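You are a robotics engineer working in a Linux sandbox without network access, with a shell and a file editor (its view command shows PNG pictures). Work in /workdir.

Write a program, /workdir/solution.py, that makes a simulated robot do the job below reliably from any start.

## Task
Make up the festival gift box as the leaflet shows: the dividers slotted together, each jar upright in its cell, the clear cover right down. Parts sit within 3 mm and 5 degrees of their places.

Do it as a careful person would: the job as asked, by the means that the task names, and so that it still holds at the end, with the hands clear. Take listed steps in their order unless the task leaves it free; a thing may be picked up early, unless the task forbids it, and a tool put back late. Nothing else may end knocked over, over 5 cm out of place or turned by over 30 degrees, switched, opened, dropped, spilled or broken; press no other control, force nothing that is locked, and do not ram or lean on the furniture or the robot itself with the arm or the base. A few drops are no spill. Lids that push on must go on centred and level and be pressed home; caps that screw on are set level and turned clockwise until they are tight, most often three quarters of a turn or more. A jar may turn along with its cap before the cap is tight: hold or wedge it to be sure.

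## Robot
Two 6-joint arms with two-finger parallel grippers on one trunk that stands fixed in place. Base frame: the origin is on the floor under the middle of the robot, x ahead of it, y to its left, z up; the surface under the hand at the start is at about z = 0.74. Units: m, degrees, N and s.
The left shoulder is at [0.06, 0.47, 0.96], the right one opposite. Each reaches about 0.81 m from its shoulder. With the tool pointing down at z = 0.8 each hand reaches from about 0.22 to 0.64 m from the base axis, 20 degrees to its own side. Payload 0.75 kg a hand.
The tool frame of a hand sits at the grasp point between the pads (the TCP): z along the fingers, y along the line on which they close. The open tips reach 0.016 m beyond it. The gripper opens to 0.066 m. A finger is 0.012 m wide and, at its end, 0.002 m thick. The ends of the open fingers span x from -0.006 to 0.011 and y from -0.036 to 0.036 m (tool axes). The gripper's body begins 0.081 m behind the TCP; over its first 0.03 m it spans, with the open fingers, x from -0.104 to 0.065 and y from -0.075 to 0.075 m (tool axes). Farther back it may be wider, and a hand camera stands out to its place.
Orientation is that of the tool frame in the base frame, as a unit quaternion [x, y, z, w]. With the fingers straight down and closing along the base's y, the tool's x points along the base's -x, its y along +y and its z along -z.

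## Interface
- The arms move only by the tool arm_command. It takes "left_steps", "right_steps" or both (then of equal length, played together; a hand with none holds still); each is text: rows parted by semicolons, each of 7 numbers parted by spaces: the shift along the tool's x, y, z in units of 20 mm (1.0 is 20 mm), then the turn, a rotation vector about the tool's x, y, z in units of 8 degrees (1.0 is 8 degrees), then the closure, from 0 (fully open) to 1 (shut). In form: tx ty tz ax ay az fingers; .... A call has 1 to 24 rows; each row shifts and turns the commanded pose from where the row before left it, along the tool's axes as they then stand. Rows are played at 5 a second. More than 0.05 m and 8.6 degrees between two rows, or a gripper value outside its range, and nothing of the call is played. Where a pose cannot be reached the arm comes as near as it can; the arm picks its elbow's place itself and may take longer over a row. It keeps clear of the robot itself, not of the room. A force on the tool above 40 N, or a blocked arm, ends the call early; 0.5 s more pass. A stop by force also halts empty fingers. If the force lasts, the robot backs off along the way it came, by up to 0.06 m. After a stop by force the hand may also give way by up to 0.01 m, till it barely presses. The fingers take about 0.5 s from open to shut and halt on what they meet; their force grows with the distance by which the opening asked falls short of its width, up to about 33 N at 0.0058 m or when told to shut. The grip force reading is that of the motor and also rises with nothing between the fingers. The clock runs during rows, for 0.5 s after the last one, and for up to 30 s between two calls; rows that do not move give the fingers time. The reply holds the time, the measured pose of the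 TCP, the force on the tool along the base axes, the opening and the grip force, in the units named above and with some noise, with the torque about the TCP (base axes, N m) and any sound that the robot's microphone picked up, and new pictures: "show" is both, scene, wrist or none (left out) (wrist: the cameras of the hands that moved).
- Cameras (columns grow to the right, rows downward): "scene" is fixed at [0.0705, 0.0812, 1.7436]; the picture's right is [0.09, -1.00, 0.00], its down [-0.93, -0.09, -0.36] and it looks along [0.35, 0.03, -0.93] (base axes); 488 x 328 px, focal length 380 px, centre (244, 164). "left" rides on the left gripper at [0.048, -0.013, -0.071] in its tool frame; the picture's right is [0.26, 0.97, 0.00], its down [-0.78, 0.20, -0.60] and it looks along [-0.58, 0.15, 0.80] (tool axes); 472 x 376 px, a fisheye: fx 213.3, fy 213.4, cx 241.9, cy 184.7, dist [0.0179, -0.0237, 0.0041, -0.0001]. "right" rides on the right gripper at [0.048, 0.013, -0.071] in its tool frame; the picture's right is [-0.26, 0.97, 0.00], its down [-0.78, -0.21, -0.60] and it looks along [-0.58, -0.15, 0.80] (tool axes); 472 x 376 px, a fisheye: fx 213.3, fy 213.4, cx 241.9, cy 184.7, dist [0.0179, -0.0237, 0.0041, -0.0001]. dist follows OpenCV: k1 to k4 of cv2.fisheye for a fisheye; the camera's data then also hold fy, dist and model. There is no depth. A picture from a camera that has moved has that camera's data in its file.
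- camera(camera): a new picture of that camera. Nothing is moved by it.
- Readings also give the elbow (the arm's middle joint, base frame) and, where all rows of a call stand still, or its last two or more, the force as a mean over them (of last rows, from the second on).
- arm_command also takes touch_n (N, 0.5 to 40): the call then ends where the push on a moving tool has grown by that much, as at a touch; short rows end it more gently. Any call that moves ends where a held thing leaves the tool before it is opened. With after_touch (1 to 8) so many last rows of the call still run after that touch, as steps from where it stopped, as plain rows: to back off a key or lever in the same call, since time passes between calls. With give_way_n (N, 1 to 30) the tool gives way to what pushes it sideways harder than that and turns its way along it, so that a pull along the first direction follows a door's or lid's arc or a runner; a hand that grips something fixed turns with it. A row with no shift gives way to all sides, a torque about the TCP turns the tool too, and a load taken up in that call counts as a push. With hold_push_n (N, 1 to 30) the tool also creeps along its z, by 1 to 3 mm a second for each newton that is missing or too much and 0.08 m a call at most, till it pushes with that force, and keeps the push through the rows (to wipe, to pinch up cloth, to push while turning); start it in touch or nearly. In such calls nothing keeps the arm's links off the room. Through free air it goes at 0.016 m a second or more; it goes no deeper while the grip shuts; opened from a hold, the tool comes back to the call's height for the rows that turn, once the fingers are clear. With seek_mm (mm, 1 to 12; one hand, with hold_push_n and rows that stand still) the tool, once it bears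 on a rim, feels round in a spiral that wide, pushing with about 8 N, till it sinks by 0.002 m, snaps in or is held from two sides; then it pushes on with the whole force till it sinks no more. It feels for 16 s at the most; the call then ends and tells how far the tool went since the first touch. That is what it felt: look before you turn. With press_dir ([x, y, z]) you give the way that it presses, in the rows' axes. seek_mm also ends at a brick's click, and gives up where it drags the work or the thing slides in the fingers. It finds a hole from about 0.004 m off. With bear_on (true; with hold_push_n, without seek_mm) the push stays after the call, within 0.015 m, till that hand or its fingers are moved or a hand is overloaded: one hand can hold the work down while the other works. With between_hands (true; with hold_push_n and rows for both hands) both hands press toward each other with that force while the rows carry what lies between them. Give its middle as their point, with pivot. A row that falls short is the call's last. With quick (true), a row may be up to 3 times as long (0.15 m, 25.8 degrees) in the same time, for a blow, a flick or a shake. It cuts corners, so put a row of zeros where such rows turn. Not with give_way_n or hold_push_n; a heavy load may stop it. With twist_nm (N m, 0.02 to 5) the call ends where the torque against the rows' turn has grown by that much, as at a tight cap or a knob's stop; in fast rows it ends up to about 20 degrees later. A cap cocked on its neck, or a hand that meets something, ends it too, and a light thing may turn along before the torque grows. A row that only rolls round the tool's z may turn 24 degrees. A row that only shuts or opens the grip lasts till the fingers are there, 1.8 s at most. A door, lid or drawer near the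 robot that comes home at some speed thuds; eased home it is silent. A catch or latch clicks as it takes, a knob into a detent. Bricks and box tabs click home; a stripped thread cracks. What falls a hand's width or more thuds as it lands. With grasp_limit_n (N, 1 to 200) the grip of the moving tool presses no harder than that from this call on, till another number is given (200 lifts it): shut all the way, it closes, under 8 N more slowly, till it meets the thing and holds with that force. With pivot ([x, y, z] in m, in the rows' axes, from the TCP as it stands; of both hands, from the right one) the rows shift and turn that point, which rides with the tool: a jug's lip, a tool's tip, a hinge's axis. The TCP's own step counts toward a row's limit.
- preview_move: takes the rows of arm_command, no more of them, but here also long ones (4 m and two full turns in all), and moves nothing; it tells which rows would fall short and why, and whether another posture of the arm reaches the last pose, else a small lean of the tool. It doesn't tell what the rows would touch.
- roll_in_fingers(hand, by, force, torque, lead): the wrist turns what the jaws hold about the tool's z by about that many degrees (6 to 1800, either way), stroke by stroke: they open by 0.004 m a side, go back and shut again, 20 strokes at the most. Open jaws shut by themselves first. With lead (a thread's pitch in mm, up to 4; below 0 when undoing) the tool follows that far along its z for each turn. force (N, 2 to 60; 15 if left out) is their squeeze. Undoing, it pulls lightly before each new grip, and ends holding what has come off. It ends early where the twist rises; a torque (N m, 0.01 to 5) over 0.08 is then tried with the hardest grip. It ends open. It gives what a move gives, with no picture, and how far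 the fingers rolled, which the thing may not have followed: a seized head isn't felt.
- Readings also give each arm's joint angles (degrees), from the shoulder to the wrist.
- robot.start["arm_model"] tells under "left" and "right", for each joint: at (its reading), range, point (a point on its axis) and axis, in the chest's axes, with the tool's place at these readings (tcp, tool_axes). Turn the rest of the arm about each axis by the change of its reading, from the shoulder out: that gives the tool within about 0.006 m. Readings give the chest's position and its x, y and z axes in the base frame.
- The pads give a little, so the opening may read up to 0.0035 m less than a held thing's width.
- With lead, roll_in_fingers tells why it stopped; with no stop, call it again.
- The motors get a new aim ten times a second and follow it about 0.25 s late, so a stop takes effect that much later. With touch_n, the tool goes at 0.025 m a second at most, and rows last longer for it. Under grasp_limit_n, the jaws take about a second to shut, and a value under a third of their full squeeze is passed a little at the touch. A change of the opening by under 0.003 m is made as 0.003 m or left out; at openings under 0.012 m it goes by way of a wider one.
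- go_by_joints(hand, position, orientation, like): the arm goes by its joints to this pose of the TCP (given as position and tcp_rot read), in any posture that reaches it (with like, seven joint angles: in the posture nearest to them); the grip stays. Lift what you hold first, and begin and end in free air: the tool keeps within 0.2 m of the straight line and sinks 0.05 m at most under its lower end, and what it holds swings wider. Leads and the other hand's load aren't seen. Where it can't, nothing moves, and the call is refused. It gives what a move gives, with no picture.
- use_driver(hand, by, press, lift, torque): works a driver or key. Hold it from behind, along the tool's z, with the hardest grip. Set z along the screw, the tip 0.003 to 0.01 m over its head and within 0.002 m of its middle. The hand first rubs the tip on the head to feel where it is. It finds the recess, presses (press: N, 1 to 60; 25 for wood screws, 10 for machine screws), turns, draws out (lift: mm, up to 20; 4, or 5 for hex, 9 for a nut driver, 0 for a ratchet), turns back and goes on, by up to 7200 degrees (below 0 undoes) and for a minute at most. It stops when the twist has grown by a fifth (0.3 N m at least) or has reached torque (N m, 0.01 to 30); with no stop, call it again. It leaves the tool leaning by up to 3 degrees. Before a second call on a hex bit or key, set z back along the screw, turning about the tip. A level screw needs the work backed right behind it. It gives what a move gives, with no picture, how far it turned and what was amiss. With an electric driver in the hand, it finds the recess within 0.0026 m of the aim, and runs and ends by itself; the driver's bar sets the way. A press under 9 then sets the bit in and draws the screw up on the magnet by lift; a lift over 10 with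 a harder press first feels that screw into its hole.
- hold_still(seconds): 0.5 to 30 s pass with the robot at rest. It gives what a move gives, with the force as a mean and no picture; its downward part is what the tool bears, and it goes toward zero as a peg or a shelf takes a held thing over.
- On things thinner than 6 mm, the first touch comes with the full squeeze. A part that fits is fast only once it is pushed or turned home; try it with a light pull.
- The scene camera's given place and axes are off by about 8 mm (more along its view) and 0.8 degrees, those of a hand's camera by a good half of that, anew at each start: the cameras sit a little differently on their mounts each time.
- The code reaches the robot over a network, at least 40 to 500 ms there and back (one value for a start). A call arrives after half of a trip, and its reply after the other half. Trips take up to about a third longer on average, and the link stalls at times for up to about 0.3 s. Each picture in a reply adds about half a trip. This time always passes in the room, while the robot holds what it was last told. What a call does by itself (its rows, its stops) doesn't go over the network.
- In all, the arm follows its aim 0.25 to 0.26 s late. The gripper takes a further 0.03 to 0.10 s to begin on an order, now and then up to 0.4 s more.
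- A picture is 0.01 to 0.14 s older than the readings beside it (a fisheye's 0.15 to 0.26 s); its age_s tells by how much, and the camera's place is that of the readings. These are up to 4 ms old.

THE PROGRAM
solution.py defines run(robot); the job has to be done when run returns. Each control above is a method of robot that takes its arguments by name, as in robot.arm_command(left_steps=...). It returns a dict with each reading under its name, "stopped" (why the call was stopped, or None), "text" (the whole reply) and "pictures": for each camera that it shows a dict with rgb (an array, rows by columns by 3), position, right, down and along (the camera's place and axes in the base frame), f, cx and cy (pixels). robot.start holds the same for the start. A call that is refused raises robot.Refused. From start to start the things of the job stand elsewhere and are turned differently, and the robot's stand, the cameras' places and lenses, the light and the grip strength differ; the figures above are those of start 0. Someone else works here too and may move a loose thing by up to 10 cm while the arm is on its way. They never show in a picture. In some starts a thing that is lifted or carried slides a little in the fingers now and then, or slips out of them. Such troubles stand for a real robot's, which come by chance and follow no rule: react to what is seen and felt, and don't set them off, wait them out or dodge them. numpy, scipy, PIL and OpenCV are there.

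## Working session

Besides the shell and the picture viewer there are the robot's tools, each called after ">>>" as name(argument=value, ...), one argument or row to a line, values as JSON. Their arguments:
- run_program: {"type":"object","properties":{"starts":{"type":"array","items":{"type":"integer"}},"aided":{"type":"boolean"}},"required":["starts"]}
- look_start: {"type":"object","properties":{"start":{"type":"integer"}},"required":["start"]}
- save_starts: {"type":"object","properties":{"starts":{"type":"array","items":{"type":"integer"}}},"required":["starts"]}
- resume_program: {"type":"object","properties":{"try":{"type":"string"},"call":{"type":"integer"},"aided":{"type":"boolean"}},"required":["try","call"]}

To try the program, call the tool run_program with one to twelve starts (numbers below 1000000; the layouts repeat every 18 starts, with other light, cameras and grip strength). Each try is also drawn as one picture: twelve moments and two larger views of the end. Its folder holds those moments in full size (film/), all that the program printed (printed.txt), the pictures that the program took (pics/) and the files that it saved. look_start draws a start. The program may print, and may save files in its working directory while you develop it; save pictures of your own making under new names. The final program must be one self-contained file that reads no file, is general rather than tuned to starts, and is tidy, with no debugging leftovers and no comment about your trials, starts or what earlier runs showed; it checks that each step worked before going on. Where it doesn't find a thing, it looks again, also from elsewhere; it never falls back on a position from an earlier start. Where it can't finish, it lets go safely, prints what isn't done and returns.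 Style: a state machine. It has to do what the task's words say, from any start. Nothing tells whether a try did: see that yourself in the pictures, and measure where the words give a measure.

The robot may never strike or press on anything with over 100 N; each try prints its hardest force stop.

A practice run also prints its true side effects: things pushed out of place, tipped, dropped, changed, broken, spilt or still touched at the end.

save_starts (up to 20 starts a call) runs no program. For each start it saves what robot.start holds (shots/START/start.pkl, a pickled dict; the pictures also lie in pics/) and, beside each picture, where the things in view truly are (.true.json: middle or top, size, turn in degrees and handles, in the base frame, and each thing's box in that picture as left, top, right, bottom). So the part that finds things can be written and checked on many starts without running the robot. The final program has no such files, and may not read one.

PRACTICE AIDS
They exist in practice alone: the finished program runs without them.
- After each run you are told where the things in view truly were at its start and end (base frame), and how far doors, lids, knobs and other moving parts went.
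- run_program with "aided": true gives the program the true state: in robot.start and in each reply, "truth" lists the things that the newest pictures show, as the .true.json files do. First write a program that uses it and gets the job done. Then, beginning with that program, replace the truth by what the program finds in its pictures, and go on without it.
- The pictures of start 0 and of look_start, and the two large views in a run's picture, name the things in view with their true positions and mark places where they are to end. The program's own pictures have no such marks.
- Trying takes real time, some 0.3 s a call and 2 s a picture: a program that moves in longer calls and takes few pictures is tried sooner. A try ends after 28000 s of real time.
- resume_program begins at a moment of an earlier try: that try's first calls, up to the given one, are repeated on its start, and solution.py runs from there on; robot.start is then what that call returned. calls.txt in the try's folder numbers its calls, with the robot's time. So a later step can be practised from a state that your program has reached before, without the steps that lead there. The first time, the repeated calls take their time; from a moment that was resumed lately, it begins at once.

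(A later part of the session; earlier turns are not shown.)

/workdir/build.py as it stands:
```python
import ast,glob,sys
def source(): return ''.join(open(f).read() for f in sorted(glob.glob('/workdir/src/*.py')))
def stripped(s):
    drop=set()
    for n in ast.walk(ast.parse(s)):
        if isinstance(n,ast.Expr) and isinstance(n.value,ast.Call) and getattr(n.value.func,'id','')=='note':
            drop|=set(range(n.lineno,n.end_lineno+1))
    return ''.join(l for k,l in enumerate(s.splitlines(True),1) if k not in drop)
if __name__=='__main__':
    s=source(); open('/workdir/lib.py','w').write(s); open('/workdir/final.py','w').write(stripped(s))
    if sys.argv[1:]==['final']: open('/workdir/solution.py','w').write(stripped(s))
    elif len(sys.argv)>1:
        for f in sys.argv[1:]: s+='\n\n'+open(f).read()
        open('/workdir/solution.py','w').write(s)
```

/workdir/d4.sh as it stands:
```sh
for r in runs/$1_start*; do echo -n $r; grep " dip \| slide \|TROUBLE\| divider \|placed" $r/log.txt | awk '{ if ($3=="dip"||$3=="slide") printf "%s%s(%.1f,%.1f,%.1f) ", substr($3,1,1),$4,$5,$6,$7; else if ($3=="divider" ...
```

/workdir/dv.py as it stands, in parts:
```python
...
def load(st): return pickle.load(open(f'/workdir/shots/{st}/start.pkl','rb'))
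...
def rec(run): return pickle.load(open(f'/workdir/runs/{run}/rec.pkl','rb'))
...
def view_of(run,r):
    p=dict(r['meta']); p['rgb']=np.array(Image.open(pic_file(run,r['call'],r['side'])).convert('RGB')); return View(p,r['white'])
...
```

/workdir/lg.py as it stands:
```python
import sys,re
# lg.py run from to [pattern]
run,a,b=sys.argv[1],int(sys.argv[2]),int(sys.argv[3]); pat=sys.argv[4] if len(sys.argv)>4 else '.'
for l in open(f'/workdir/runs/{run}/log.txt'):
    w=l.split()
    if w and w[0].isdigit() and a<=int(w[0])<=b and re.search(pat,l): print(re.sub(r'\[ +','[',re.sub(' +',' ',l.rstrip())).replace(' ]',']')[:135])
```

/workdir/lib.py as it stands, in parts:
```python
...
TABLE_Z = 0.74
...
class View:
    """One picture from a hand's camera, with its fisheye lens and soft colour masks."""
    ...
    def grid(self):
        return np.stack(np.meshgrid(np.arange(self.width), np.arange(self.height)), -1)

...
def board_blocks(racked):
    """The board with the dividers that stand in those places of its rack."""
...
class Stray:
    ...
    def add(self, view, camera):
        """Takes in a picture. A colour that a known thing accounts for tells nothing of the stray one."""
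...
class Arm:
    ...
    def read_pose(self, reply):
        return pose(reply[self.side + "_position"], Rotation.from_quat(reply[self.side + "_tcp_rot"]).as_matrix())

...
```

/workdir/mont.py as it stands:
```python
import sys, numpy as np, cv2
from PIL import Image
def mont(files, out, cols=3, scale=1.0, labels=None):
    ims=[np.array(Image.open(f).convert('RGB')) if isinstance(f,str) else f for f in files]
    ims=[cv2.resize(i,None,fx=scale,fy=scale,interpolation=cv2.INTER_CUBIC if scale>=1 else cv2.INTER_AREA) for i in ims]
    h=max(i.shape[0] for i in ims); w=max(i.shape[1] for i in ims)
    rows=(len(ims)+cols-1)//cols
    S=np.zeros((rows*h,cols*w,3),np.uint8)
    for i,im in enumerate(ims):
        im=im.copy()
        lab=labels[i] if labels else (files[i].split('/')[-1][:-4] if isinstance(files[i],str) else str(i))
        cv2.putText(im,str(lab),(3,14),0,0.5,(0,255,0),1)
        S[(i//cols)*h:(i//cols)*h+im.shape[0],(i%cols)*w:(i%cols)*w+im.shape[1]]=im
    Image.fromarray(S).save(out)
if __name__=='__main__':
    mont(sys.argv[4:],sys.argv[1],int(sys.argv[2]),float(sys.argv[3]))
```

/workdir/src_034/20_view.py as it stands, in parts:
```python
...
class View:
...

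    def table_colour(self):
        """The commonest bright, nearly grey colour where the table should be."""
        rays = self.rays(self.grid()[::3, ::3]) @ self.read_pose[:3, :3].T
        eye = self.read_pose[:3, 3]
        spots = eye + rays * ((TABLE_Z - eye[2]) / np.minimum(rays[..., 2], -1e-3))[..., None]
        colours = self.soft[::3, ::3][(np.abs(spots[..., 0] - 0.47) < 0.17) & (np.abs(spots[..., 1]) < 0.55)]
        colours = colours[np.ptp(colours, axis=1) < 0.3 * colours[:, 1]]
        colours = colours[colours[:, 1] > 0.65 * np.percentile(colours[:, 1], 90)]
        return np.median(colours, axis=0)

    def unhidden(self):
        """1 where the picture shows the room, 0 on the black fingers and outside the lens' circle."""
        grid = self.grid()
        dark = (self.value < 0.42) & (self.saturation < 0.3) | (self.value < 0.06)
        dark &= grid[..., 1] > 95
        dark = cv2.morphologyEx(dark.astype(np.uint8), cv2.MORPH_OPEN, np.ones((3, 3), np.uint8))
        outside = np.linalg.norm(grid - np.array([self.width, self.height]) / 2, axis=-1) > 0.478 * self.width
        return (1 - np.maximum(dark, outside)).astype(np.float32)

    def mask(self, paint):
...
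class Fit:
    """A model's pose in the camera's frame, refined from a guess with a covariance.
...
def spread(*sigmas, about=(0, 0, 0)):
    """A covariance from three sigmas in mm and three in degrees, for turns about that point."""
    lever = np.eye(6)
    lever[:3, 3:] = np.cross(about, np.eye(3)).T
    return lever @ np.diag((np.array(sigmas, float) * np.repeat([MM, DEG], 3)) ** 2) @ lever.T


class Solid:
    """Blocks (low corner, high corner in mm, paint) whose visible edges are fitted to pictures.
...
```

View /workdir/v/a.png

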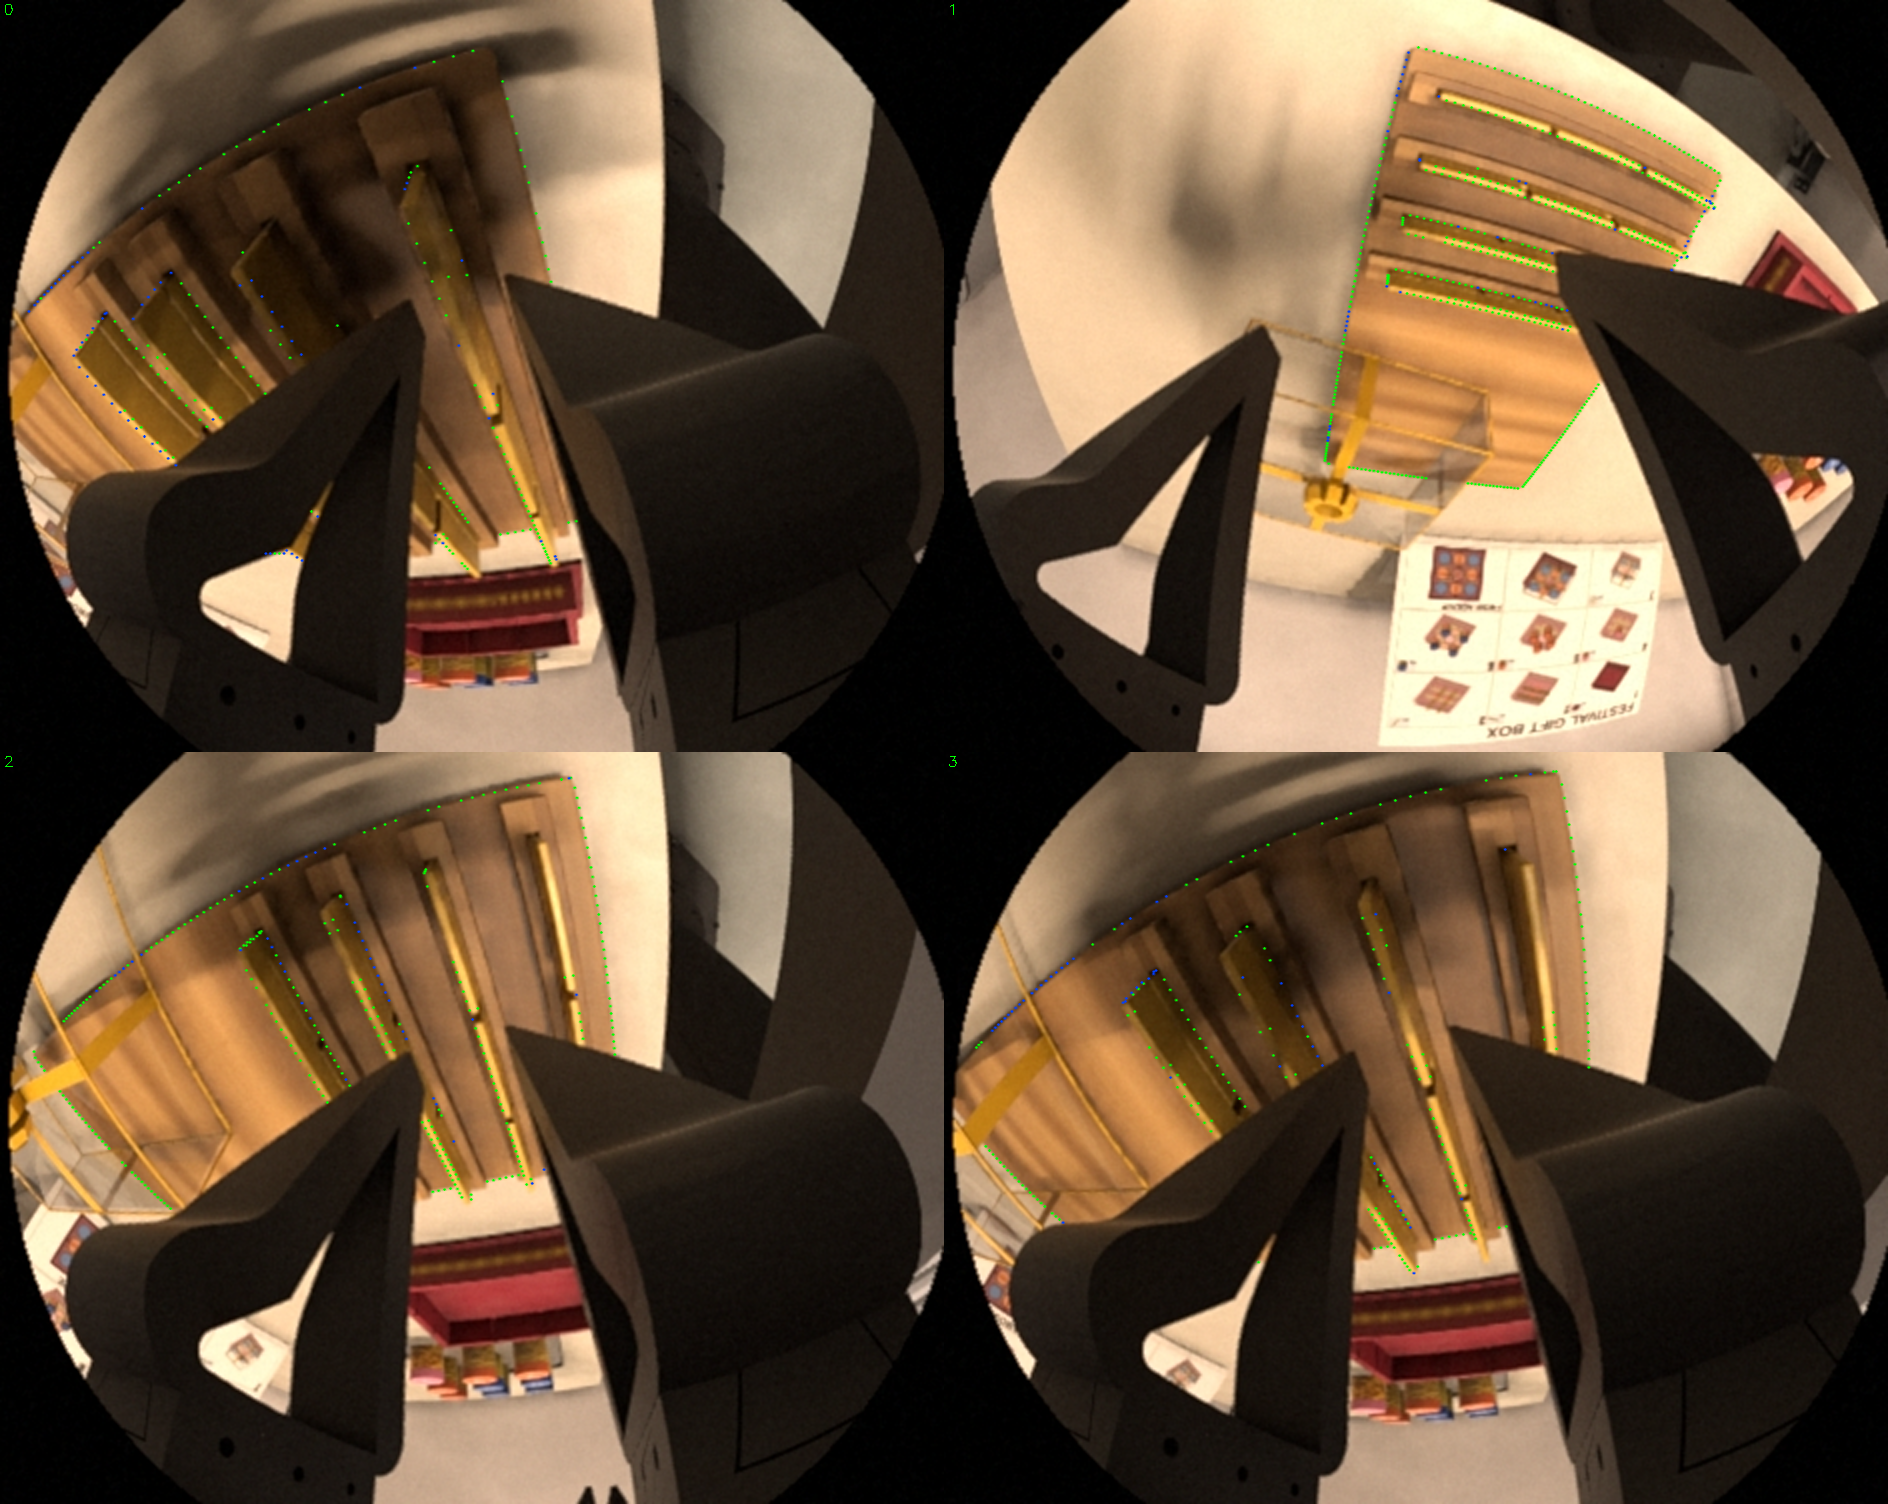

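>>> save_starts(
  starts=[2000,2001,2002,2003,2004,2005,2006,2007,2008,2009,2010,2011,2012,2013,2014,2015,2016,2017,2018,1004],
)

```text
shots/2000: start.pkl, pics/000_scene.true.json, pics/000_right.true.json, pics/000_left.true.json
shots/2001: start.pkl, pics/000_scene.true.json, pics/000_right.true.json, pics/000_left.true.json
shots/2002: start.pkl, pics/000_scene.true.json, pics/000_right.true.json, pics/000_left.true.json
shots/2003: start.pkl, pics/000_scene.true.json, pics/000_right.true.json, pics/000_left.true.json
shots/2004: start.pkl, pics/000_scene.true.json, pics/000_right.true.json, pics/000_left.true.json
shots/2005: start.pkl, pics/000_scene.true.json, pics/000_right.true.json, pics/000_left.true.json
shots/2006: start.pkl, pics/000_scene.true.json, pics/000_right.true.json, pics/000_left.true.json
shots/2007: start.pkl, pics/000_scene.true.json, pics/000_right.true.json, pics/000_left.true.json
shots/2008: start.pkl, pics/000_scene.true.json, pics/000_right.true.json, pics/000_left.true.json
shots/2009: start.pkl, pics/000_scene.true.json, pics/000_right.true.json, pics/000_left.true.json
shots/2010: start.pkl, pics/000_scene.true.json, pics/000_right.true.json, pics/000_left.true.json
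shots/2011: start.pkl, pics/000_scene.true.json, pics/000_right.true.json, pics/000_left.true.json
shots/2012: start.pkl, pics/000_scene.true.json, pics/000_right.true.json, pics/000_left.true.json
shots/2013: start.pkl, pics/000_scene.true.json, pics/000_right.true.json, pics/000_left.true.json
shots/2014: start.pkl, pics/000_scene.true.json, pics/000_right.true.json, pics/000_left.true.json
shots/2015: start.pkl, pics/000_scene.true.json, pics/000_right.true.json, pics/000_left.true.json
shots/2016: start.pkl, pics/000_scene.true.json, pics/000_right.true.json, pics/000_left.true.json
shots/2017: start.pkl, pics/000_scene.true.json, pics/000_right.true.json, pics/000_left.true.json
shots/2018: start.pkl, pics/000_scene.true.json, pics/000_right.true.json, pics/000_left.true.json
shots/1004: start.pkl, pics/000_scene.true.json, pics/000_right.true.json, pics/000_left.true.json
```

>>> save_starts(
  starts=[2019,2020,2021,2022,2023,2024,2025,2026,2027,2028,2029,2030,2031,2032,2033,2034,2035,2036,2037,2038],
)

```text
shots/2019: start.pkl, pics/000_scene.true.json, pics/000_right.true.json, pics/000_left.true.json
shots/2020: start.pkl, pics/000_scene.true.json, pics/000_right.true.json, pics/000_left.true.json
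shots/2021: start.pkl, pics/000_scene.true.json, pics/000_right.true.json, pics/000_left.true.json
shots/2022: start.pkl, pics/000_scene.true.json, pics/000_right.true.json, pics/000_left.true.json
shots/2023: start.pkl, pics/000_scene.true.json, pics/000_right.true.json, pics/000_left.true.json
shots/2024: start.pkl, pics/000_scene.true.json, pics/000_right.true.json, pics/000_left.true.json
shots/2025: start.pkl, pics/000_scene.true.json, pics/000_right.true.json, pics/000_left.true.json
shots/2026: start.pkl, pics/000_scene.true.json, pics/000_right.true.json, pics/000_left.true.json
shots/2027: start.pkl, pics/000_scene.true.json, pics/000_right.true.json, pics/000_left.true.json
shots/2028: start.pkl, pics/000_scene.true.json, pics/000_right.true.json, pics/000_left.true.json
shots/2029: start.pkl, pics/000_scene.true.json, pics/000_right.true.json, pics/000_left.true.json
shots/2030: start.pkl, pics/000_scene.true.json, pics/000_right.true.json, pics/000_left.true.json
shots/2031: start.pkl, pics/000_scene.true.json, pics/000_right.true.json, pics/000_left.true.json
shots/2032: start.pkl, pics/000_scene.true.json, pics/000_right.true.json, pics/000_left.true.json
shots/2033: start.pkl, pics/000_scene.true.json, pics/000_right.true.json, pics/000_left.true.json
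shots/2034: start.pkl, pics/000_scene.true.json, pics/000_right.true.json, pics/000_left.true.json
shots/2035: start.pkl, pics/000_scene.true.json, pics/000_right.true.json, pics/000_left.true.json
shots/2036: start.pkl, pics/000_scene.true.json, pics/000_right.true.json, pics/000_left.true.json
shots/2037: start.pkl, pics/000_scene.true.json, pics/000_right.true.json, pics/000_left.true.json
shots/2038: start.pkl, pics/000_scene.true.json, pics/000_right.true.json, pics/000_left.true.json
```

>>> save_starts(
  starts=[2039,2040,2041,2042,2043,2044,2045,2046,2047,2048,2049,2050,2051,2052,2053,2054,2055,2056,2057,2058],
)

```text
shots/2039: start.pkl, pics/000_scene.true.json, pics/000_right.true.json, pics/000_left.true.json
shots/2040: start.pkl, pics/000_scene.true.json, pics/000_right.true.json, pics/000_left.true.json
shots/2041: start.pkl, pics/000_scene.true.json, pics/000_right.true.json, pics/000_left.true.json
shots/2042: start.pkl, pics/000_scene.true.json, pics/000_right.true.json, pics/000_left.true.json
shots/2043: start.pkl, pics/000_scene.true.json, pics/000_right.true.json, pics/000_left.true.json
shots/2044: start.pkl, pics/000_scene.true.json, pics/000_right.true.json, pics/000_left.true.json
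shots/2045: start.pkl, pics/000_scene.true.json, pics/000_right.true.json, pics/000_left.true.json
shots/2046: start.pkl, pics/000_scene.true.json, pics/000_right.true.json, pics/000_left.true.json
shots/2047: start.pkl, pics/000_scene.true.json, pics/000_right.true.json, pics/000_left.true.json
shots/2048: start.pkl, pics/000_scene.true.json, pics/000_right.true.json, pics/000_left.true.json
shots/2049: start.pkl, pics/000_scene.true.json, pics/000_right.true.json, pics/000_left.true.json
shots/2050: start.pkl, pics/000_scene.true.json, pics/000_right.true.json, pics/000_left.true.json
shots/2051: start.pkl, pics/000_scene.true.json, pics/000_right.true.json, pics/000_left.true.json
shots/2052: start.pkl, pics/000_scene.true.json, pics/000_right.true.json, pics/000_left.true.json
shots/2053: start.pkl, pics/000_scene.true.json, pics/000_right.true.json, pics/000_left.true.json
shots/2054: start.pkl, pics/000_scene.true.json, pics/000_right.true.json, pics/000_left.true.json
shots/2055: start.pkl, pics/000_scene.true.json, pics/000_right.true.json, pics/000_left.true.json
shots/2056: start.pkl, pics/000_scene.true.json, pics/000_right.true.json, pics/000_left.true.json
shots/2057: start.pkl, pics/000_scene.true.json, pics/000_right.true.json, pics/000_left.true.json
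shots/2058: start.pkl, pics/000_scene.true.json, pics/000_right.true.json, pics/000_left.true.json
```

```bash
cd /workdir && python3 build.py >/dev/null && cat > w1.py <<'E'
from dv import *
import os
starts=sorted(int(s) for s in os.listdir('shots'))
rows=[]
for st in starts:
    S=load(st)
    for side in ('left','right'):
        v=View(S['pictures'][side])
        rays = v.rays(v.grid()[::3, ::3]) @ v.read_pose[:3, :3].T
        eye = v.read_pose[:3, 3]
        spots = eye + rays * ((TABLE_Z - eye[2]) / np.minimum(rays[..., 2], -1e-3))[..., None]
        c = v.soft[::3, ::3][(np.abs(spots[..., 0] - 0.47) < 0.17) & (np.abs(spots[..., 1]) < 0.55)]
        n=len(c)
        c1=c[np.ptp(c,axis=1)<0.3*c[:,1]]; c1=c1[c1[:,1]>0.65*np.percentile(c1[:,1],90)]
        w=v.white
        rows.append((st,side,*w,np.log(w[0]/w[1]),np.log(w[2]/w[1]),len(c1)/n,(c1.max(1)>251).mean()))
rows.sort(key=lambda r:r[5]-r[6])
for r in rows[:10]+rows[-22:]: print(r[0],r[1][0],np.array(r[2:]))
print(len(rows))
print('clip', sorted(((round(r[8],2),r[0],r[1][0]) for r in rows),reverse=True)[:20])
print('dark', sorted(((round(r[3]),r[0],r[1][0]) for r in rows))[:10])
print('few', sorted(((round(r[7],2),r[0],r[1][0]) for r in rows))[:10])
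E
python3 w1.py
```

```text
14 r [137.2  160.94 164.96  -0.16   0.02   0.28   0.  ]
6 l [178.14 186.17 190.88  -0.04   0.02   0.52   0.03]
2042 r [190.98 207.96 203.89  -0.09  -0.02   0.36   0.  ]
2035 l [216.92 219.57 230.3   -0.01   0.05   0.21   0.22]
2002 l [149.88 158.37 156.79  -0.06  -0.01   0.46   0.  ]
1 l [179.25 191.52 187.48  -0.07  -0.02   0.5    0.02]
13 l [177.17 183.53 184.66  -0.04   0.01   0.27   0.3 ]
2015 r [146.11 155.83 151.66  -0.06  -0.03   0.38   0.  ]
2031 l [172.18 183.01 178.48  -0.06  -0.03   0.55   0.04]
2045 l [227.54 237.61 234.09  -0.04  -0.01   0.52   0.36]
11 r [181.51 178.01 157.28   0.02  -0.12   0.4    0.  ]
2014 l [174.1  165.53 150.04   0.05  -0.1    0.47   0.  ]
2005 l [158.4  148.82 136.24   0.06  -0.09   0.41   0.  ]
2051 r [192.69 183.5  164.96   0.05  -0.11   0.32   0.  ]
2012 r [206.62 201.16 176.75   0.03  -0.13   0.31   0.  ]
16 r [173.68 163.42 148.53   0.06  -0.1    0.36   0.  ]
2058 r [202.84 189.14 173.03   0.07  -0.09   0.35   0.  ]
4 r [137.33 131.81 117.1    0.04  -0.12   0.36   0.  ]
3 l [156.84 150.54 133.52   0.04  -0.12   0.42   0.  ]
2042 l [193.8  185.04 164.84   0.05  -0.12   0.43   0.15]
4 l [160.85 152.8  136.22   0.05  -0.11   0.32   0.  ]
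2020 r [188.84 178.98 159.01   0.05  -0.12   0.33   0.  ]
2037 r [208.07 189.45 174.79   0.09  -0.08   0.3    0.  ]
2040 r [185.   175.43 154.94   0.05  -0.12   0.4    0.  ]
2033 r [166.67 159.1  139.29   0.05  -0.13   0.33   0.  ]
2054 l [178.07 166.42 148.06   0.07  -0.12   0.42   0.04]
1004 l [220.47 208.14 180.92   0.06  -0.14   0.51   0.22]
2021 r [189.87 177.06 154.46   0.07  -0.14   0.37   0.  ]
2016 l [158.41 145.26 126.75   0.09  -0.14   0.48   0.  ]
2020 l [213.85 190.98 170.17   0.11  -0.12   0.47   0.05]
11 l [213.27 190.7  162.86   0.11  -0.16   0.4    0.2 ]
1004 r [254.66 235.92 187.43   0.08  -0.23   0.04   0.9 ]
156
clip [(np.float64(0.9), 1004, 'r'), (np.float64(0.66), 2009, 'r'), (np.float64(0.36), 2045, 'l'), (np.float64(0.31), 2044, 'l'), (np.float64(0.3), 13, 'l'), (np.float64(0.25), 2055, 'r'), (np.float64(0.24), 2019, 'r'), (np.float64(0.22), 2035, 'l'), (np.float64(0.22), 1004, 'l'), (np.float64(0.2), 11, 'l'), (np.float64(0.19), 2052, 'l'), (np.float64(0.19), 2016, 'r'), (np.float64(0.15), 2042, 'l'), (np.float64(0.11), 2036, 'l'), (np.float64(0.11), 8, 'l'), (np.float64(0.1), 2017, 'l'), (np.float64(0.1), 10, 'l'), (np.float64(0.08), 2032, 'l'), (np.float64(0.08), 1, 'r'), (np.float64(0.07), 2050, 'l')]
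dark [(132, 4, 'r'), (136, 15, 'l'), (143, 2029, 'l'), (144, 2018, 'l'), (145, 2016, 'l'), (146, 2044, 'r'), (148, 2021, 'l'), (148, 2054, 'r'), (149, 2005, 'l'), (151, 3, 'l')]
few [(0.04, 1004, 'r'), (0.21, 2035, 'l'), (0.23, 2044, 'l'), (0.25, 2041, 'r'), (0.25, 2043, 'l'), (0.27, 3, 'r'), (0.27, 13, 'l'), (0.27, 2023, 'r'), (0.28, 14, 'r'), (0.28, 2011, 'r')]
```

```bash
cd /workdir && cat > w2.py <<'E'
from dv import *
import os
starts=sorted(int(s) for s in os.listdir('shots'))
rows=[]
def area(v):
    rays = v.rays(v.grid()[::3, ::3]) @ v.read_pose[:3, :3].T
    eye = v.read_pose[:3, 3]
    spots = eye + rays * ((TABLE_Z - eye[2]) / np.minimum(rays[..., 2], -1e-3))[..., None]
    return v.soft[::3, ::3][(np.abs(spots[..., 0] - 0.47) < 0.17) & (np.abs(spots[..., 1]) < 0.55)]
def new(c):
    c=c[c[:,2]>0.6*np.percentile(c[:,2],90)]
    u=c[c.max(1)<max(250,np.percentile(c.max(1),10))]
    w=np.median(u/u[:,1:2],axis=0)
    return w*np.median(c[:,1]), len(u)/len(c)
for st in starts:
    S=load(st)
    for side in ('left','right'):
        v=View(S['pictures'][side]); w=v.white; n,f=new(area(v))
        rows.append((st,side,*w,*n,np.log(n[0]/n[1])-np.log(w[0]/w[1]),np.log(n[2]/n[1])-np.log(w[2]/w[1]),np.log(n[1]/w[1]),f))
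rows.sort(key=lambda r:-np.hypot(r[8],r[9]))
for r in rows[:12]: print(r[0],r[1][0],np.array(r[2:]))
d=np.array([r[8:11] for r in rows]); print(d.mean(0)*100,d.std(0)*100,d.min(0),d.max(0))
E
python3 w2.py
```

```text
2044 l [185.03 179.06 186.95 167.31 160.56 149.58   0.01  -0.11  -0.11   0.86]
1004 r [254.66 235.92 187.43 238.19 198.28 155.94   0.11  -0.01  -0.17   0.62]
13 l [177.17 183.53 184.66 165.34 171.03 159.82   0.    -0.07  -0.07   0.82]
2035 l [216.92 219.57 230.3  160.05 159.73 156.92   0.01  -0.07  -0.32   0.87]
2009 r [254.22 254.28 254.01 251.07 254.23 240.    -0.01  -0.06  -0.     0.35]
11 l [213.27 190.7  162.86 204.46 181.99 152.81   0.    -0.02  -0.05   0.85]
2048 l [185.56 185.94 172.72 180.68 180.37 165.07   0.    -0.01  -0.03   0.99]
2054 l [178.07 166.42 148.06 169.29 157.93 138.39   0.    -0.02  -0.05   0.96]
2043 l [169.77 168.4  167.36 142.08 140.91 138.09   0.    -0.01  -0.18   1.  ]
2015 l [178.3  179.27 176.67 175.49 175.74 170.92   0.    -0.01  -0.02   1.  ]
2030 l [163.1  158.09 148.7  157.7  152.41 141.45   0.    -0.01  -0.04   1.  ]
2032 l [177.23 174.53 166.33 170.08 167.49 157.73  -0.    -0.01  -0.04   0.94]
[ 0.03 -0.42 -2.9 ] [0.89 1.34 3.19] [-0.01 -0.11 -0.32] [ 0.11  0.01 -0.  ]
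```

```bash
cd /workdir && python3 - <<'E'
from dv import *
mont([load(st)['pictures'][s]['rgb'] for st,s in ((2044,'left'),(1004,'right'),(13,'left'),(2035,'left'),(2009,'right'),(2045,'left'),(11,'left'),(14,'right'),(2043,'left'))],'v/a.png',3,1)
E
```

```text
(no output)
```

View /workdir/v/a.png

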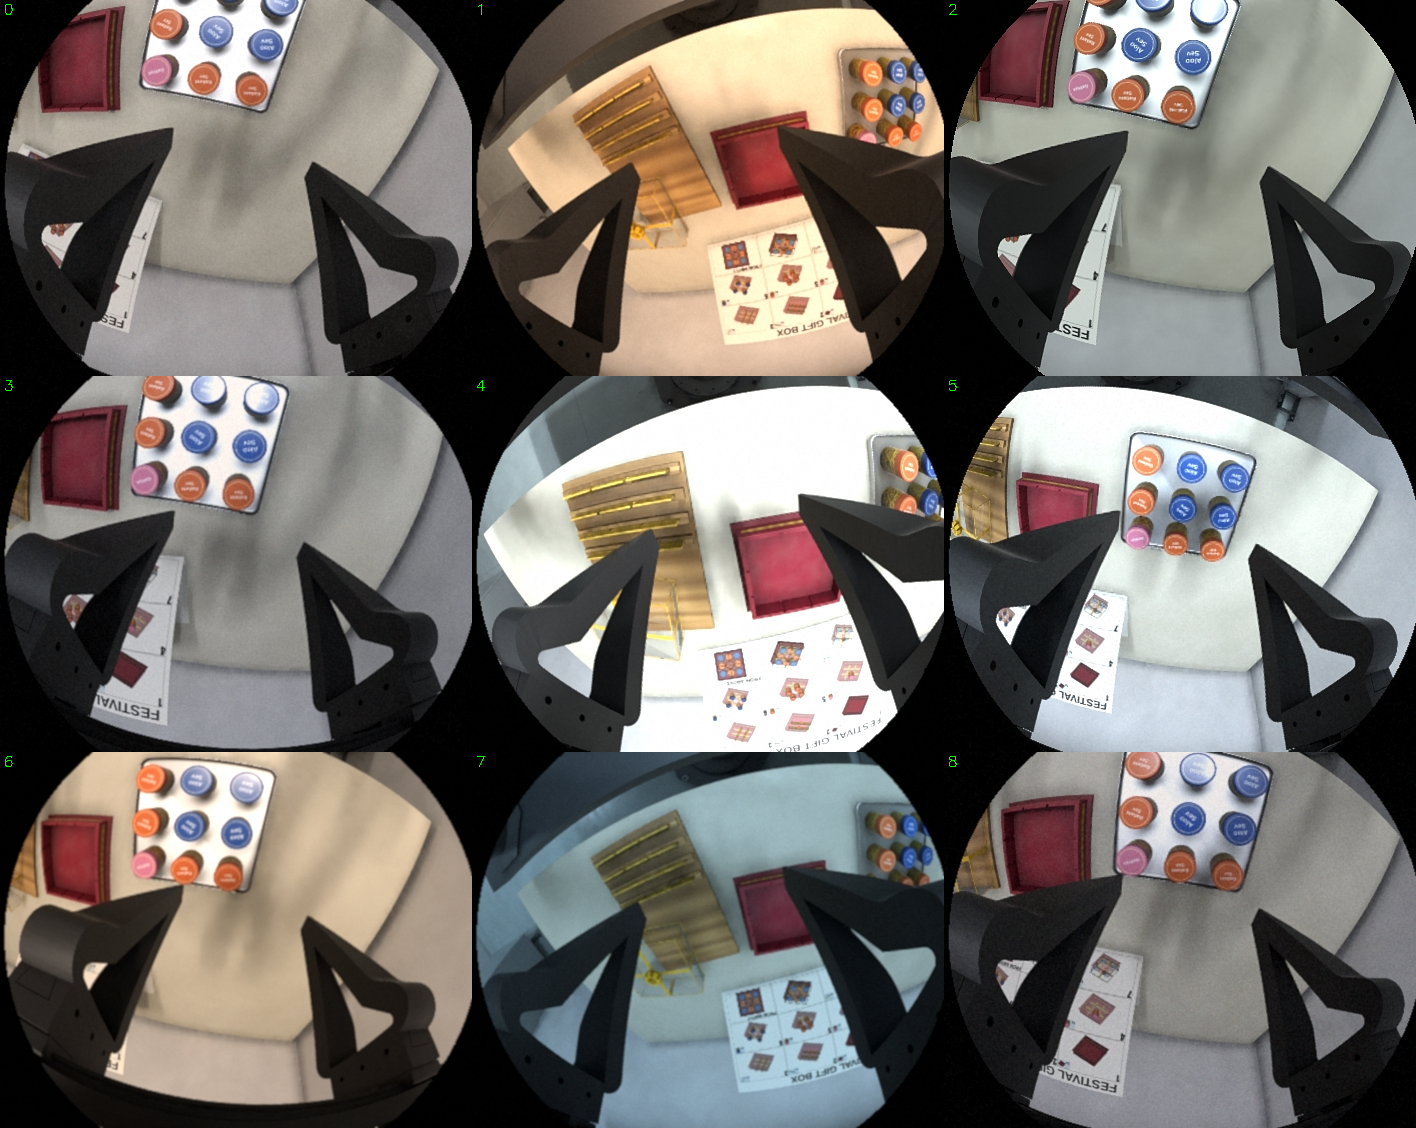

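```bash
cd /workdir && python3 - <<'E'
import re
p='src/20_view.py'; s=open(p).read()
old=s[s.index('    def table_colour(self):'):s.index('    def unhidden(self):')]
new='''    def table_colour(self):
        """The commonest pale colour where the table should be; its tint comes from what is not overexposed."""
        rays = self.rays(self.grid()[::3, ::3]) @ self.read_pose[:3, :3].T
        eye = self.read_pose[:3, 3]
        spots = eye + rays * ((TABLE_Z - eye[2]) / np.minimum(rays[..., 2], -1e-3))[..., None]
        colours = self.soft[::3, ::3][(np.abs(spots[..., 0] - 0.47) < 0.17) & (np.abs(spots[..., 1]) < 0.55)]
        colours = colours[colours[:, 2] > 0.6 * np.percentile(colours[:, 2], 90)]
        tints = colours[colours.max(1) <= max(250, np.percentile(colours.max(1), 10))]
        return np.median(tints / tints[:, 1:2], axis=0) * np.median(colours[:, 1])

'''
open(p,'w').write(s.replace(old,new))
E
python3 build.py >/dev/null; cat > w3.py <<'E'
from dv import *
import sys
run='035_start1004'
R=rec(run)
w=View(load(1004)['pictures']['right']).white; print(w)
seen=set(); ims=[]
for r in R:
    if r['side']!='right' or not r['model'].startswith('Solid:wood') or r['call'] in seen: continue
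    seen.add(r['call']); v0=view_of(run,r); p=dict(r['meta']); p['rgb']=v0.rgb; v1=View(p,w)
    m=Solid(board_blocks(range(4))); out=[]
    for v in (v0,v1):
        f=Fit(v,m,r['pose'],spread(2,2,2,1,1,1),[4,3,2,2]); out+=[f.share,f.support]
    print(r['call'],np.array(out))
    if r['call'] in (41,49): ims+=[np.dstack([v.mask('gold'),v.mask('wood'),0*v.mask('wood')]).__mul__(255).astype(np.uint8) for v in (v0,v1)]
    if len(seen)>16: break
mont(ims,'v/a.png',2,1)
E
python3 w3.py
```

```text
[238.19 198.28 155.94]
0 [  0.33 206.12   0.73 458.53]
7 [  0.39 122.24   0.6  193.06]
10 [  0.81 141.     0.81 143.75]
12 [ 0.91 38.2   0.9  37.6 ]
35 [  0.43 233.39   0.71 379.75]
37 [  0.48 227.51   0.68 313.96]
41 [  0.35 152.48   0.61 247.92]
45 [  0.7  435.1    0.81 505.  ]
47 [  0.49 260.92   0.71 372.04]
49 [  0.41 197.13   0.59 274.78]
53 [  0.45 285.64   0.83 532.67]
55 [  0.45 244.53   0.64 343.01]
59 [  0.59 378.16   0.78 497.01]
61 [  0.36 178.7    0.53 261.  ]
65 [  0.58 366.73   0.67 414.82]
67 [  0.5  276.73   0.74 408.06]
69 [  0.43 206.57   0.68 311.46]
```

```bash
cd /workdir && sh d4.sh 035 | cut -c1-330; grep -c "" runs/035_start1009/log.txt; python3 lg.py 035_start1009 0 2000 'TROUBLE|state|STOP|SHORT|goal' | head -60
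```

```text
runs/035_start1003
  [26 right]: d0(-0.0,0.5,25.6) d1(-0.5,-0.5,22.8) 
  [66 right]: d0(0.7,1.1,25.2) d1(-2.0,-0.1,23.4) 
  [107 right]: d0(2.0,-0.9,23.3) d1(0.6,0.4,23.4) 
  [146 right]: d0(1.0,0.7,23.9) d1(0.6,0.4,19.6) 
runs/035_start1004
  [32 right]: TROUBLE(not where) 
  [45 right]: TROUBLE(not where) 
  [53 right]: TROUBLE(not where) 
  [59 right]: TROUBLE(not where) 
  [65 right]: TROUBLE(not where) 
  [75 right]: TROUBLE(not where) 
  [86 right]: TROUBLE(not where) 
  [92 right]: TROUBLE(not where) 
  [103 right]: TROUBLE(not where) 
  [114 right]: TROUBLE(not where) 
runs/035_start1005TROUBLE(not where) 
  [33 right]: d0(-1.3,0.3,24.1) d1(-1.7,-0.8,22.3) 
  [79 right]: d0(2.8,-1.0,23.9) TROUBLE(slid out) d0(-0.5,1.1,22.3) d1(-0.8,0.3,22.3) 
  [133 right]: d0(-0.1,0.8,23.6) d1(-0.8,0.5,23.4) 
  [173 right]: d0(0.4,1.4,24.3) d1(-0.1,0.5,23.1) 
runs/035_start1009
  [27 right]: d0(1.0,0.4,28.7) d0(2.9,0.2,22.5) TROUBLE(slid out) d0(0.4,-0.8,22.5) d1(-0.3,-0.1,23.5) 
  [89 right]: d0(-0.2,-0.3,22.4) d1(-0.3,-1.0,19.2) 
  [135 right]: d0(3.3,-1.1,28.3) TROUBLE(slid out) d0(0.9,0.2,23.6) d1(1.3,-0.1,24.0) 
  [190 right]: TROUBLE(not where) TROUBLE(cannot reach) TROUBLE(cannot reach) TROUBLE(cannot reach) 
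  [234 right]: d0(1.7,0.3,24.6) d1(0.8,0.0,23.5) 
498
0 0 state survey
15 44 state pull_box
15 44 goal [348.2 44. 740. 6.] 5.0 26.0
27 66 state pull_box
27 66 goal [348.3 44. 740. 6.] 5.0 5.0
27 66 state next_part
27 66 state fetch_divider
41 92 state seat_divider
60 118 TROUBLE the divider has slid out of its groove
60 118 state recover
61 121 state seat_divider
88 152 state check_divider
89 152 state next_part
89 152 state fetch_divider
98 167 state seat_divider
134 215 state check_divider
135 215 state next_part
135 215 state fetch_divider
145 232 state seat_divider
158 249 TROUBLE the divider has slid out of its groove
158 249 state recover
159 252 state seat_divider
189 291 state check_divider
190 291 state next_part
190 291 state fetch_divider
200 307 state seat_divider
204 314 TROUBLE the box is not where it was
204 314 state recover
205 318 state seat_divider
205 318 TROUBLE the right arm cannot reach there
205 318 state recover
206 320 state seat_divider
206 320 TROUBLE the right arm cannot reach there
206 320 state recover
207 322 state seat_divider
207 322 TROUBLE the right arm cannot reach there
207 322 state recover
208 324 state put_back
218 345 state pull_box
218 345 goal [351.3 28. 740. -6.] 10.0 41.0
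234 377 state pull_box
234 377 goal [351.3 44. 740. 6.] 5.0 9.0
234 377 state next_part
234 377 state fetch_divider
244 396 state seat_divider
275 440 state check_divider
276 440 state next_part
276 440 state <lambda>
```

```bash
cd /workdir && python3 lg.py 035_start1009 190 212 | cut -c1-150; grep -n "camera" runs/035_start1009/calls.txt | awk '{print $1,$2,$3,$4}' | sed -n 95,125p | tr '\n' ';'; cat runs/035_start1009/printed.txt | tail
```

```text
190 291 measure l Packed: sh 0.69 sup 520 sur 0.2 [-0.29 -0.16 0.18 -0.17 0.01 -0.09] [347.6 40.6 740.2 7.5]
190 291 see l Solid:card sh 0.57 sup 51 sur 0.0 [-0. 0. 0.14 -0.01 -0.34 -0.01] [321.2 37.2 745.2 97.5]
190 291 see l Solid:card sh 0.05 sup 5 sur 0.3 [0.1 -0.04 1.34 0.02 -0.62 -0.02] [321.3 37.4 760.4 97.5]
190 291 see l Solid:card sh 0.09 sup 11 sur 0.4 [-0.16 0.04 -0.96 -0.01 -1.08 0.] [321.3 36.3 761.6 97.5]
190 291 see l Solid:card sh 0.12 sup 12 sur 2.5 [-0.01 0.09 -3.49 -0.03 2.08 0.06] [321.4 35.8 759.2 97.6]
190 291 see l Solid:card sh 0.07 sup 8 sur 0.3 [0.06 -0.02 0.89 0.01 0.89 0.01] [321.3 37.4 776. 97.6]
190 291 placed [0. 0.01 -0.35 -0. -0.01 0.63]
190 291 state next_part
190 291 state fetch_divider
190 291 divider right 3.0
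191 296 move r 240 [376.4 -246.1 851.2] err [-2.2 0.55 -0.04] [0.55 0.4 -0.07] F [-6.3, -2.7, -0.6]
192 296 measure r Solid:wood sh 0.82 sup 223 sur 0.1 [-0.46 0.34 0.02 -0.1 0.07 0.09] [433. -206.3 740. -12.2]
192 296 edge 0.980242 0.02
193 298 move r 42 [378.1 -245.9 809.] err [-0.35 0.3 -0.46] [-0.07 0.18 0.03] F [-3.7, -1.8, -1.5]
194 298 measure r Solid:wood sh 0.71 sup 185 sur 1.4 [0.34 -1.37 -0.51 -0.15 -0.02 -0.02] [433.1 -207.7 739.5 -12.2]
195 301 move r 28 [379.9 -243.6 783.5] err [1.4 3.89 2.5] [0.51 -0.08 -0.31] F [-6.7, -1.1, 4.3]
196 302 move r 5 [379.7 -247.9 779.5] err [1.19 -0.44 -1.46] [0.02 -0.06 0.16] F [1.0, 0.3, -0.5]
197 304 move r 2 [379.1 -247.6 779.4] err [0.59 -0.05 -1.56] [0.1 0.01 0.1] F [0.1, -0.3, -1.2]
198 304 measure r Solid:wood sh 0.68 sup 158 sur 1.2 [0.67 0.22 0.74 -0. -0.29 -0.12] [433.8 -206.9 740.7 -12.3]
199 305 grip 2.3
200 307 move r C 22 [380.3 -248.5 800.2] err [1.21 -1.34 -1.31] [-0.17 -0.12 0.1] F [-2.6, -0.6, -1.2]
200 307 state seat_divider
201 313 move r 245 [387.5 -10.5 838.4] err [6.68 -4.22 -0.71] [-0.96 -0.74 -0.69] F [1.6, 0.4, 0.6]
202 314 move r 8 [384.5 -8.8 840.6] err [3.71 -2.54 1.45] [0.23 -0.29 -0.67] F [-0.1, -1.7, 0.9]
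204 314 measure l Packed: sh 0.05 sup 39 sur 0.2 [0.19 0.33 -0.19 -0.01 -0.03 -0.17] [347.8 41.2 739.8 7.4]
204 314 measure l Packed: sh 0.79 sup 449 sur 1.1 [2.26 -0.93 0.71 0.33 0.04 -1.46] [334.8 204.2 740.7 1.5]
204 314 measure r Packed: sh 0.46 sup 45 sur 1.1 [0.28 -0.53 -1.03 -0.22 0.1 -0.17] [335.1 203.6 739. 1.3]
204 314 measure r Packed: sh 0.49 sup 48 sur 1.1 [-0.34 -0.32 -0.67 -0.27 0.06 -1.] [334.4 203.8 739.3 0.5]
204 314 TROUBLE the box is not where it was
204 314 state recover
205 318 move r C 34 [382.2 -7. 876.3] err [-2.27 1.8 1.27] [0.5 0.02 0.29] F [5.1, 7.2, 1.1]
205 318 state seat_divider
205 318 TROUBLE the right arm cannot reach there
205 318 state recover
206 320 move r C 10 [379.6 -6.6 886.5] err [-2.53 0.47 0.24] [0.41 -0.07 0.16] F [3.3, 4.1, -0.8]
206 320 state seat_divider
206 320 TROUBLE the right arm cannot reach there
206 320 state recover
207 322 move r C 10 [377.8 -5.1 897.1] err [-1.87 1.45 0.54] [0.41 0.1 0.1] F [2.1, 3.0, -0.5]
207 322 state seat_divider
207 322 TROUBLE the right arm cannot reach there
207 322 state recover
208 324 move r C 10 [375.4 -3.1 908.4] err [-2.4 2.03 1.33] [0.24 0.1 0.02] F [1.5, 1.9, -0.9]
208 324 state put_back
209 328 move r 265 [377.6 -246.4 803.3] err [-1.51 0.77 -1.16] [0.45 0.21 0.05] F [-0.3, -4.3, 0.2]
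210 330 move r 2 [377.6 -246. 803.7] err [-1.45 1.2 -0.77] [0.14 0.26 0.05] F [-0.6, 0.2, -2.3]
211 332 move r 2 [380. -246.4 804.8] err [0.94 0.81 0.34] [0.01 -0.12 -0.13] F [2.0, -1.3, 0.8]
212 334 move r C 24 [380.2 -246.3 789.2] err [1.16 0.94 8.71] [0.47 -0.2 -0.15] F [-9.7, -9.3, 15.4]
251:251 407.8 s camera;257:257 417.5 s camera;258:258 417.6 s camera;263:263 428.1 s camera;264:264 428.2 s camera;266:266 430.4 s camera;267:267 430.6 s camera;269:269 433.2 s camera;270:270 433.4 s camera;272:272 435.8 s camera;273:273 435.9 s camera;276:276 440.3 s camera;Setback: the divider has slid out of its groove
Setback: the divider has slid out of its groove
Setback: the box is not where it was
Setback: the right arm cannot reach there
Setback: the right arm cannot reach there
Setback: the right arm cannot reach there
The gift box is made up.
real 638 cpu 42
```

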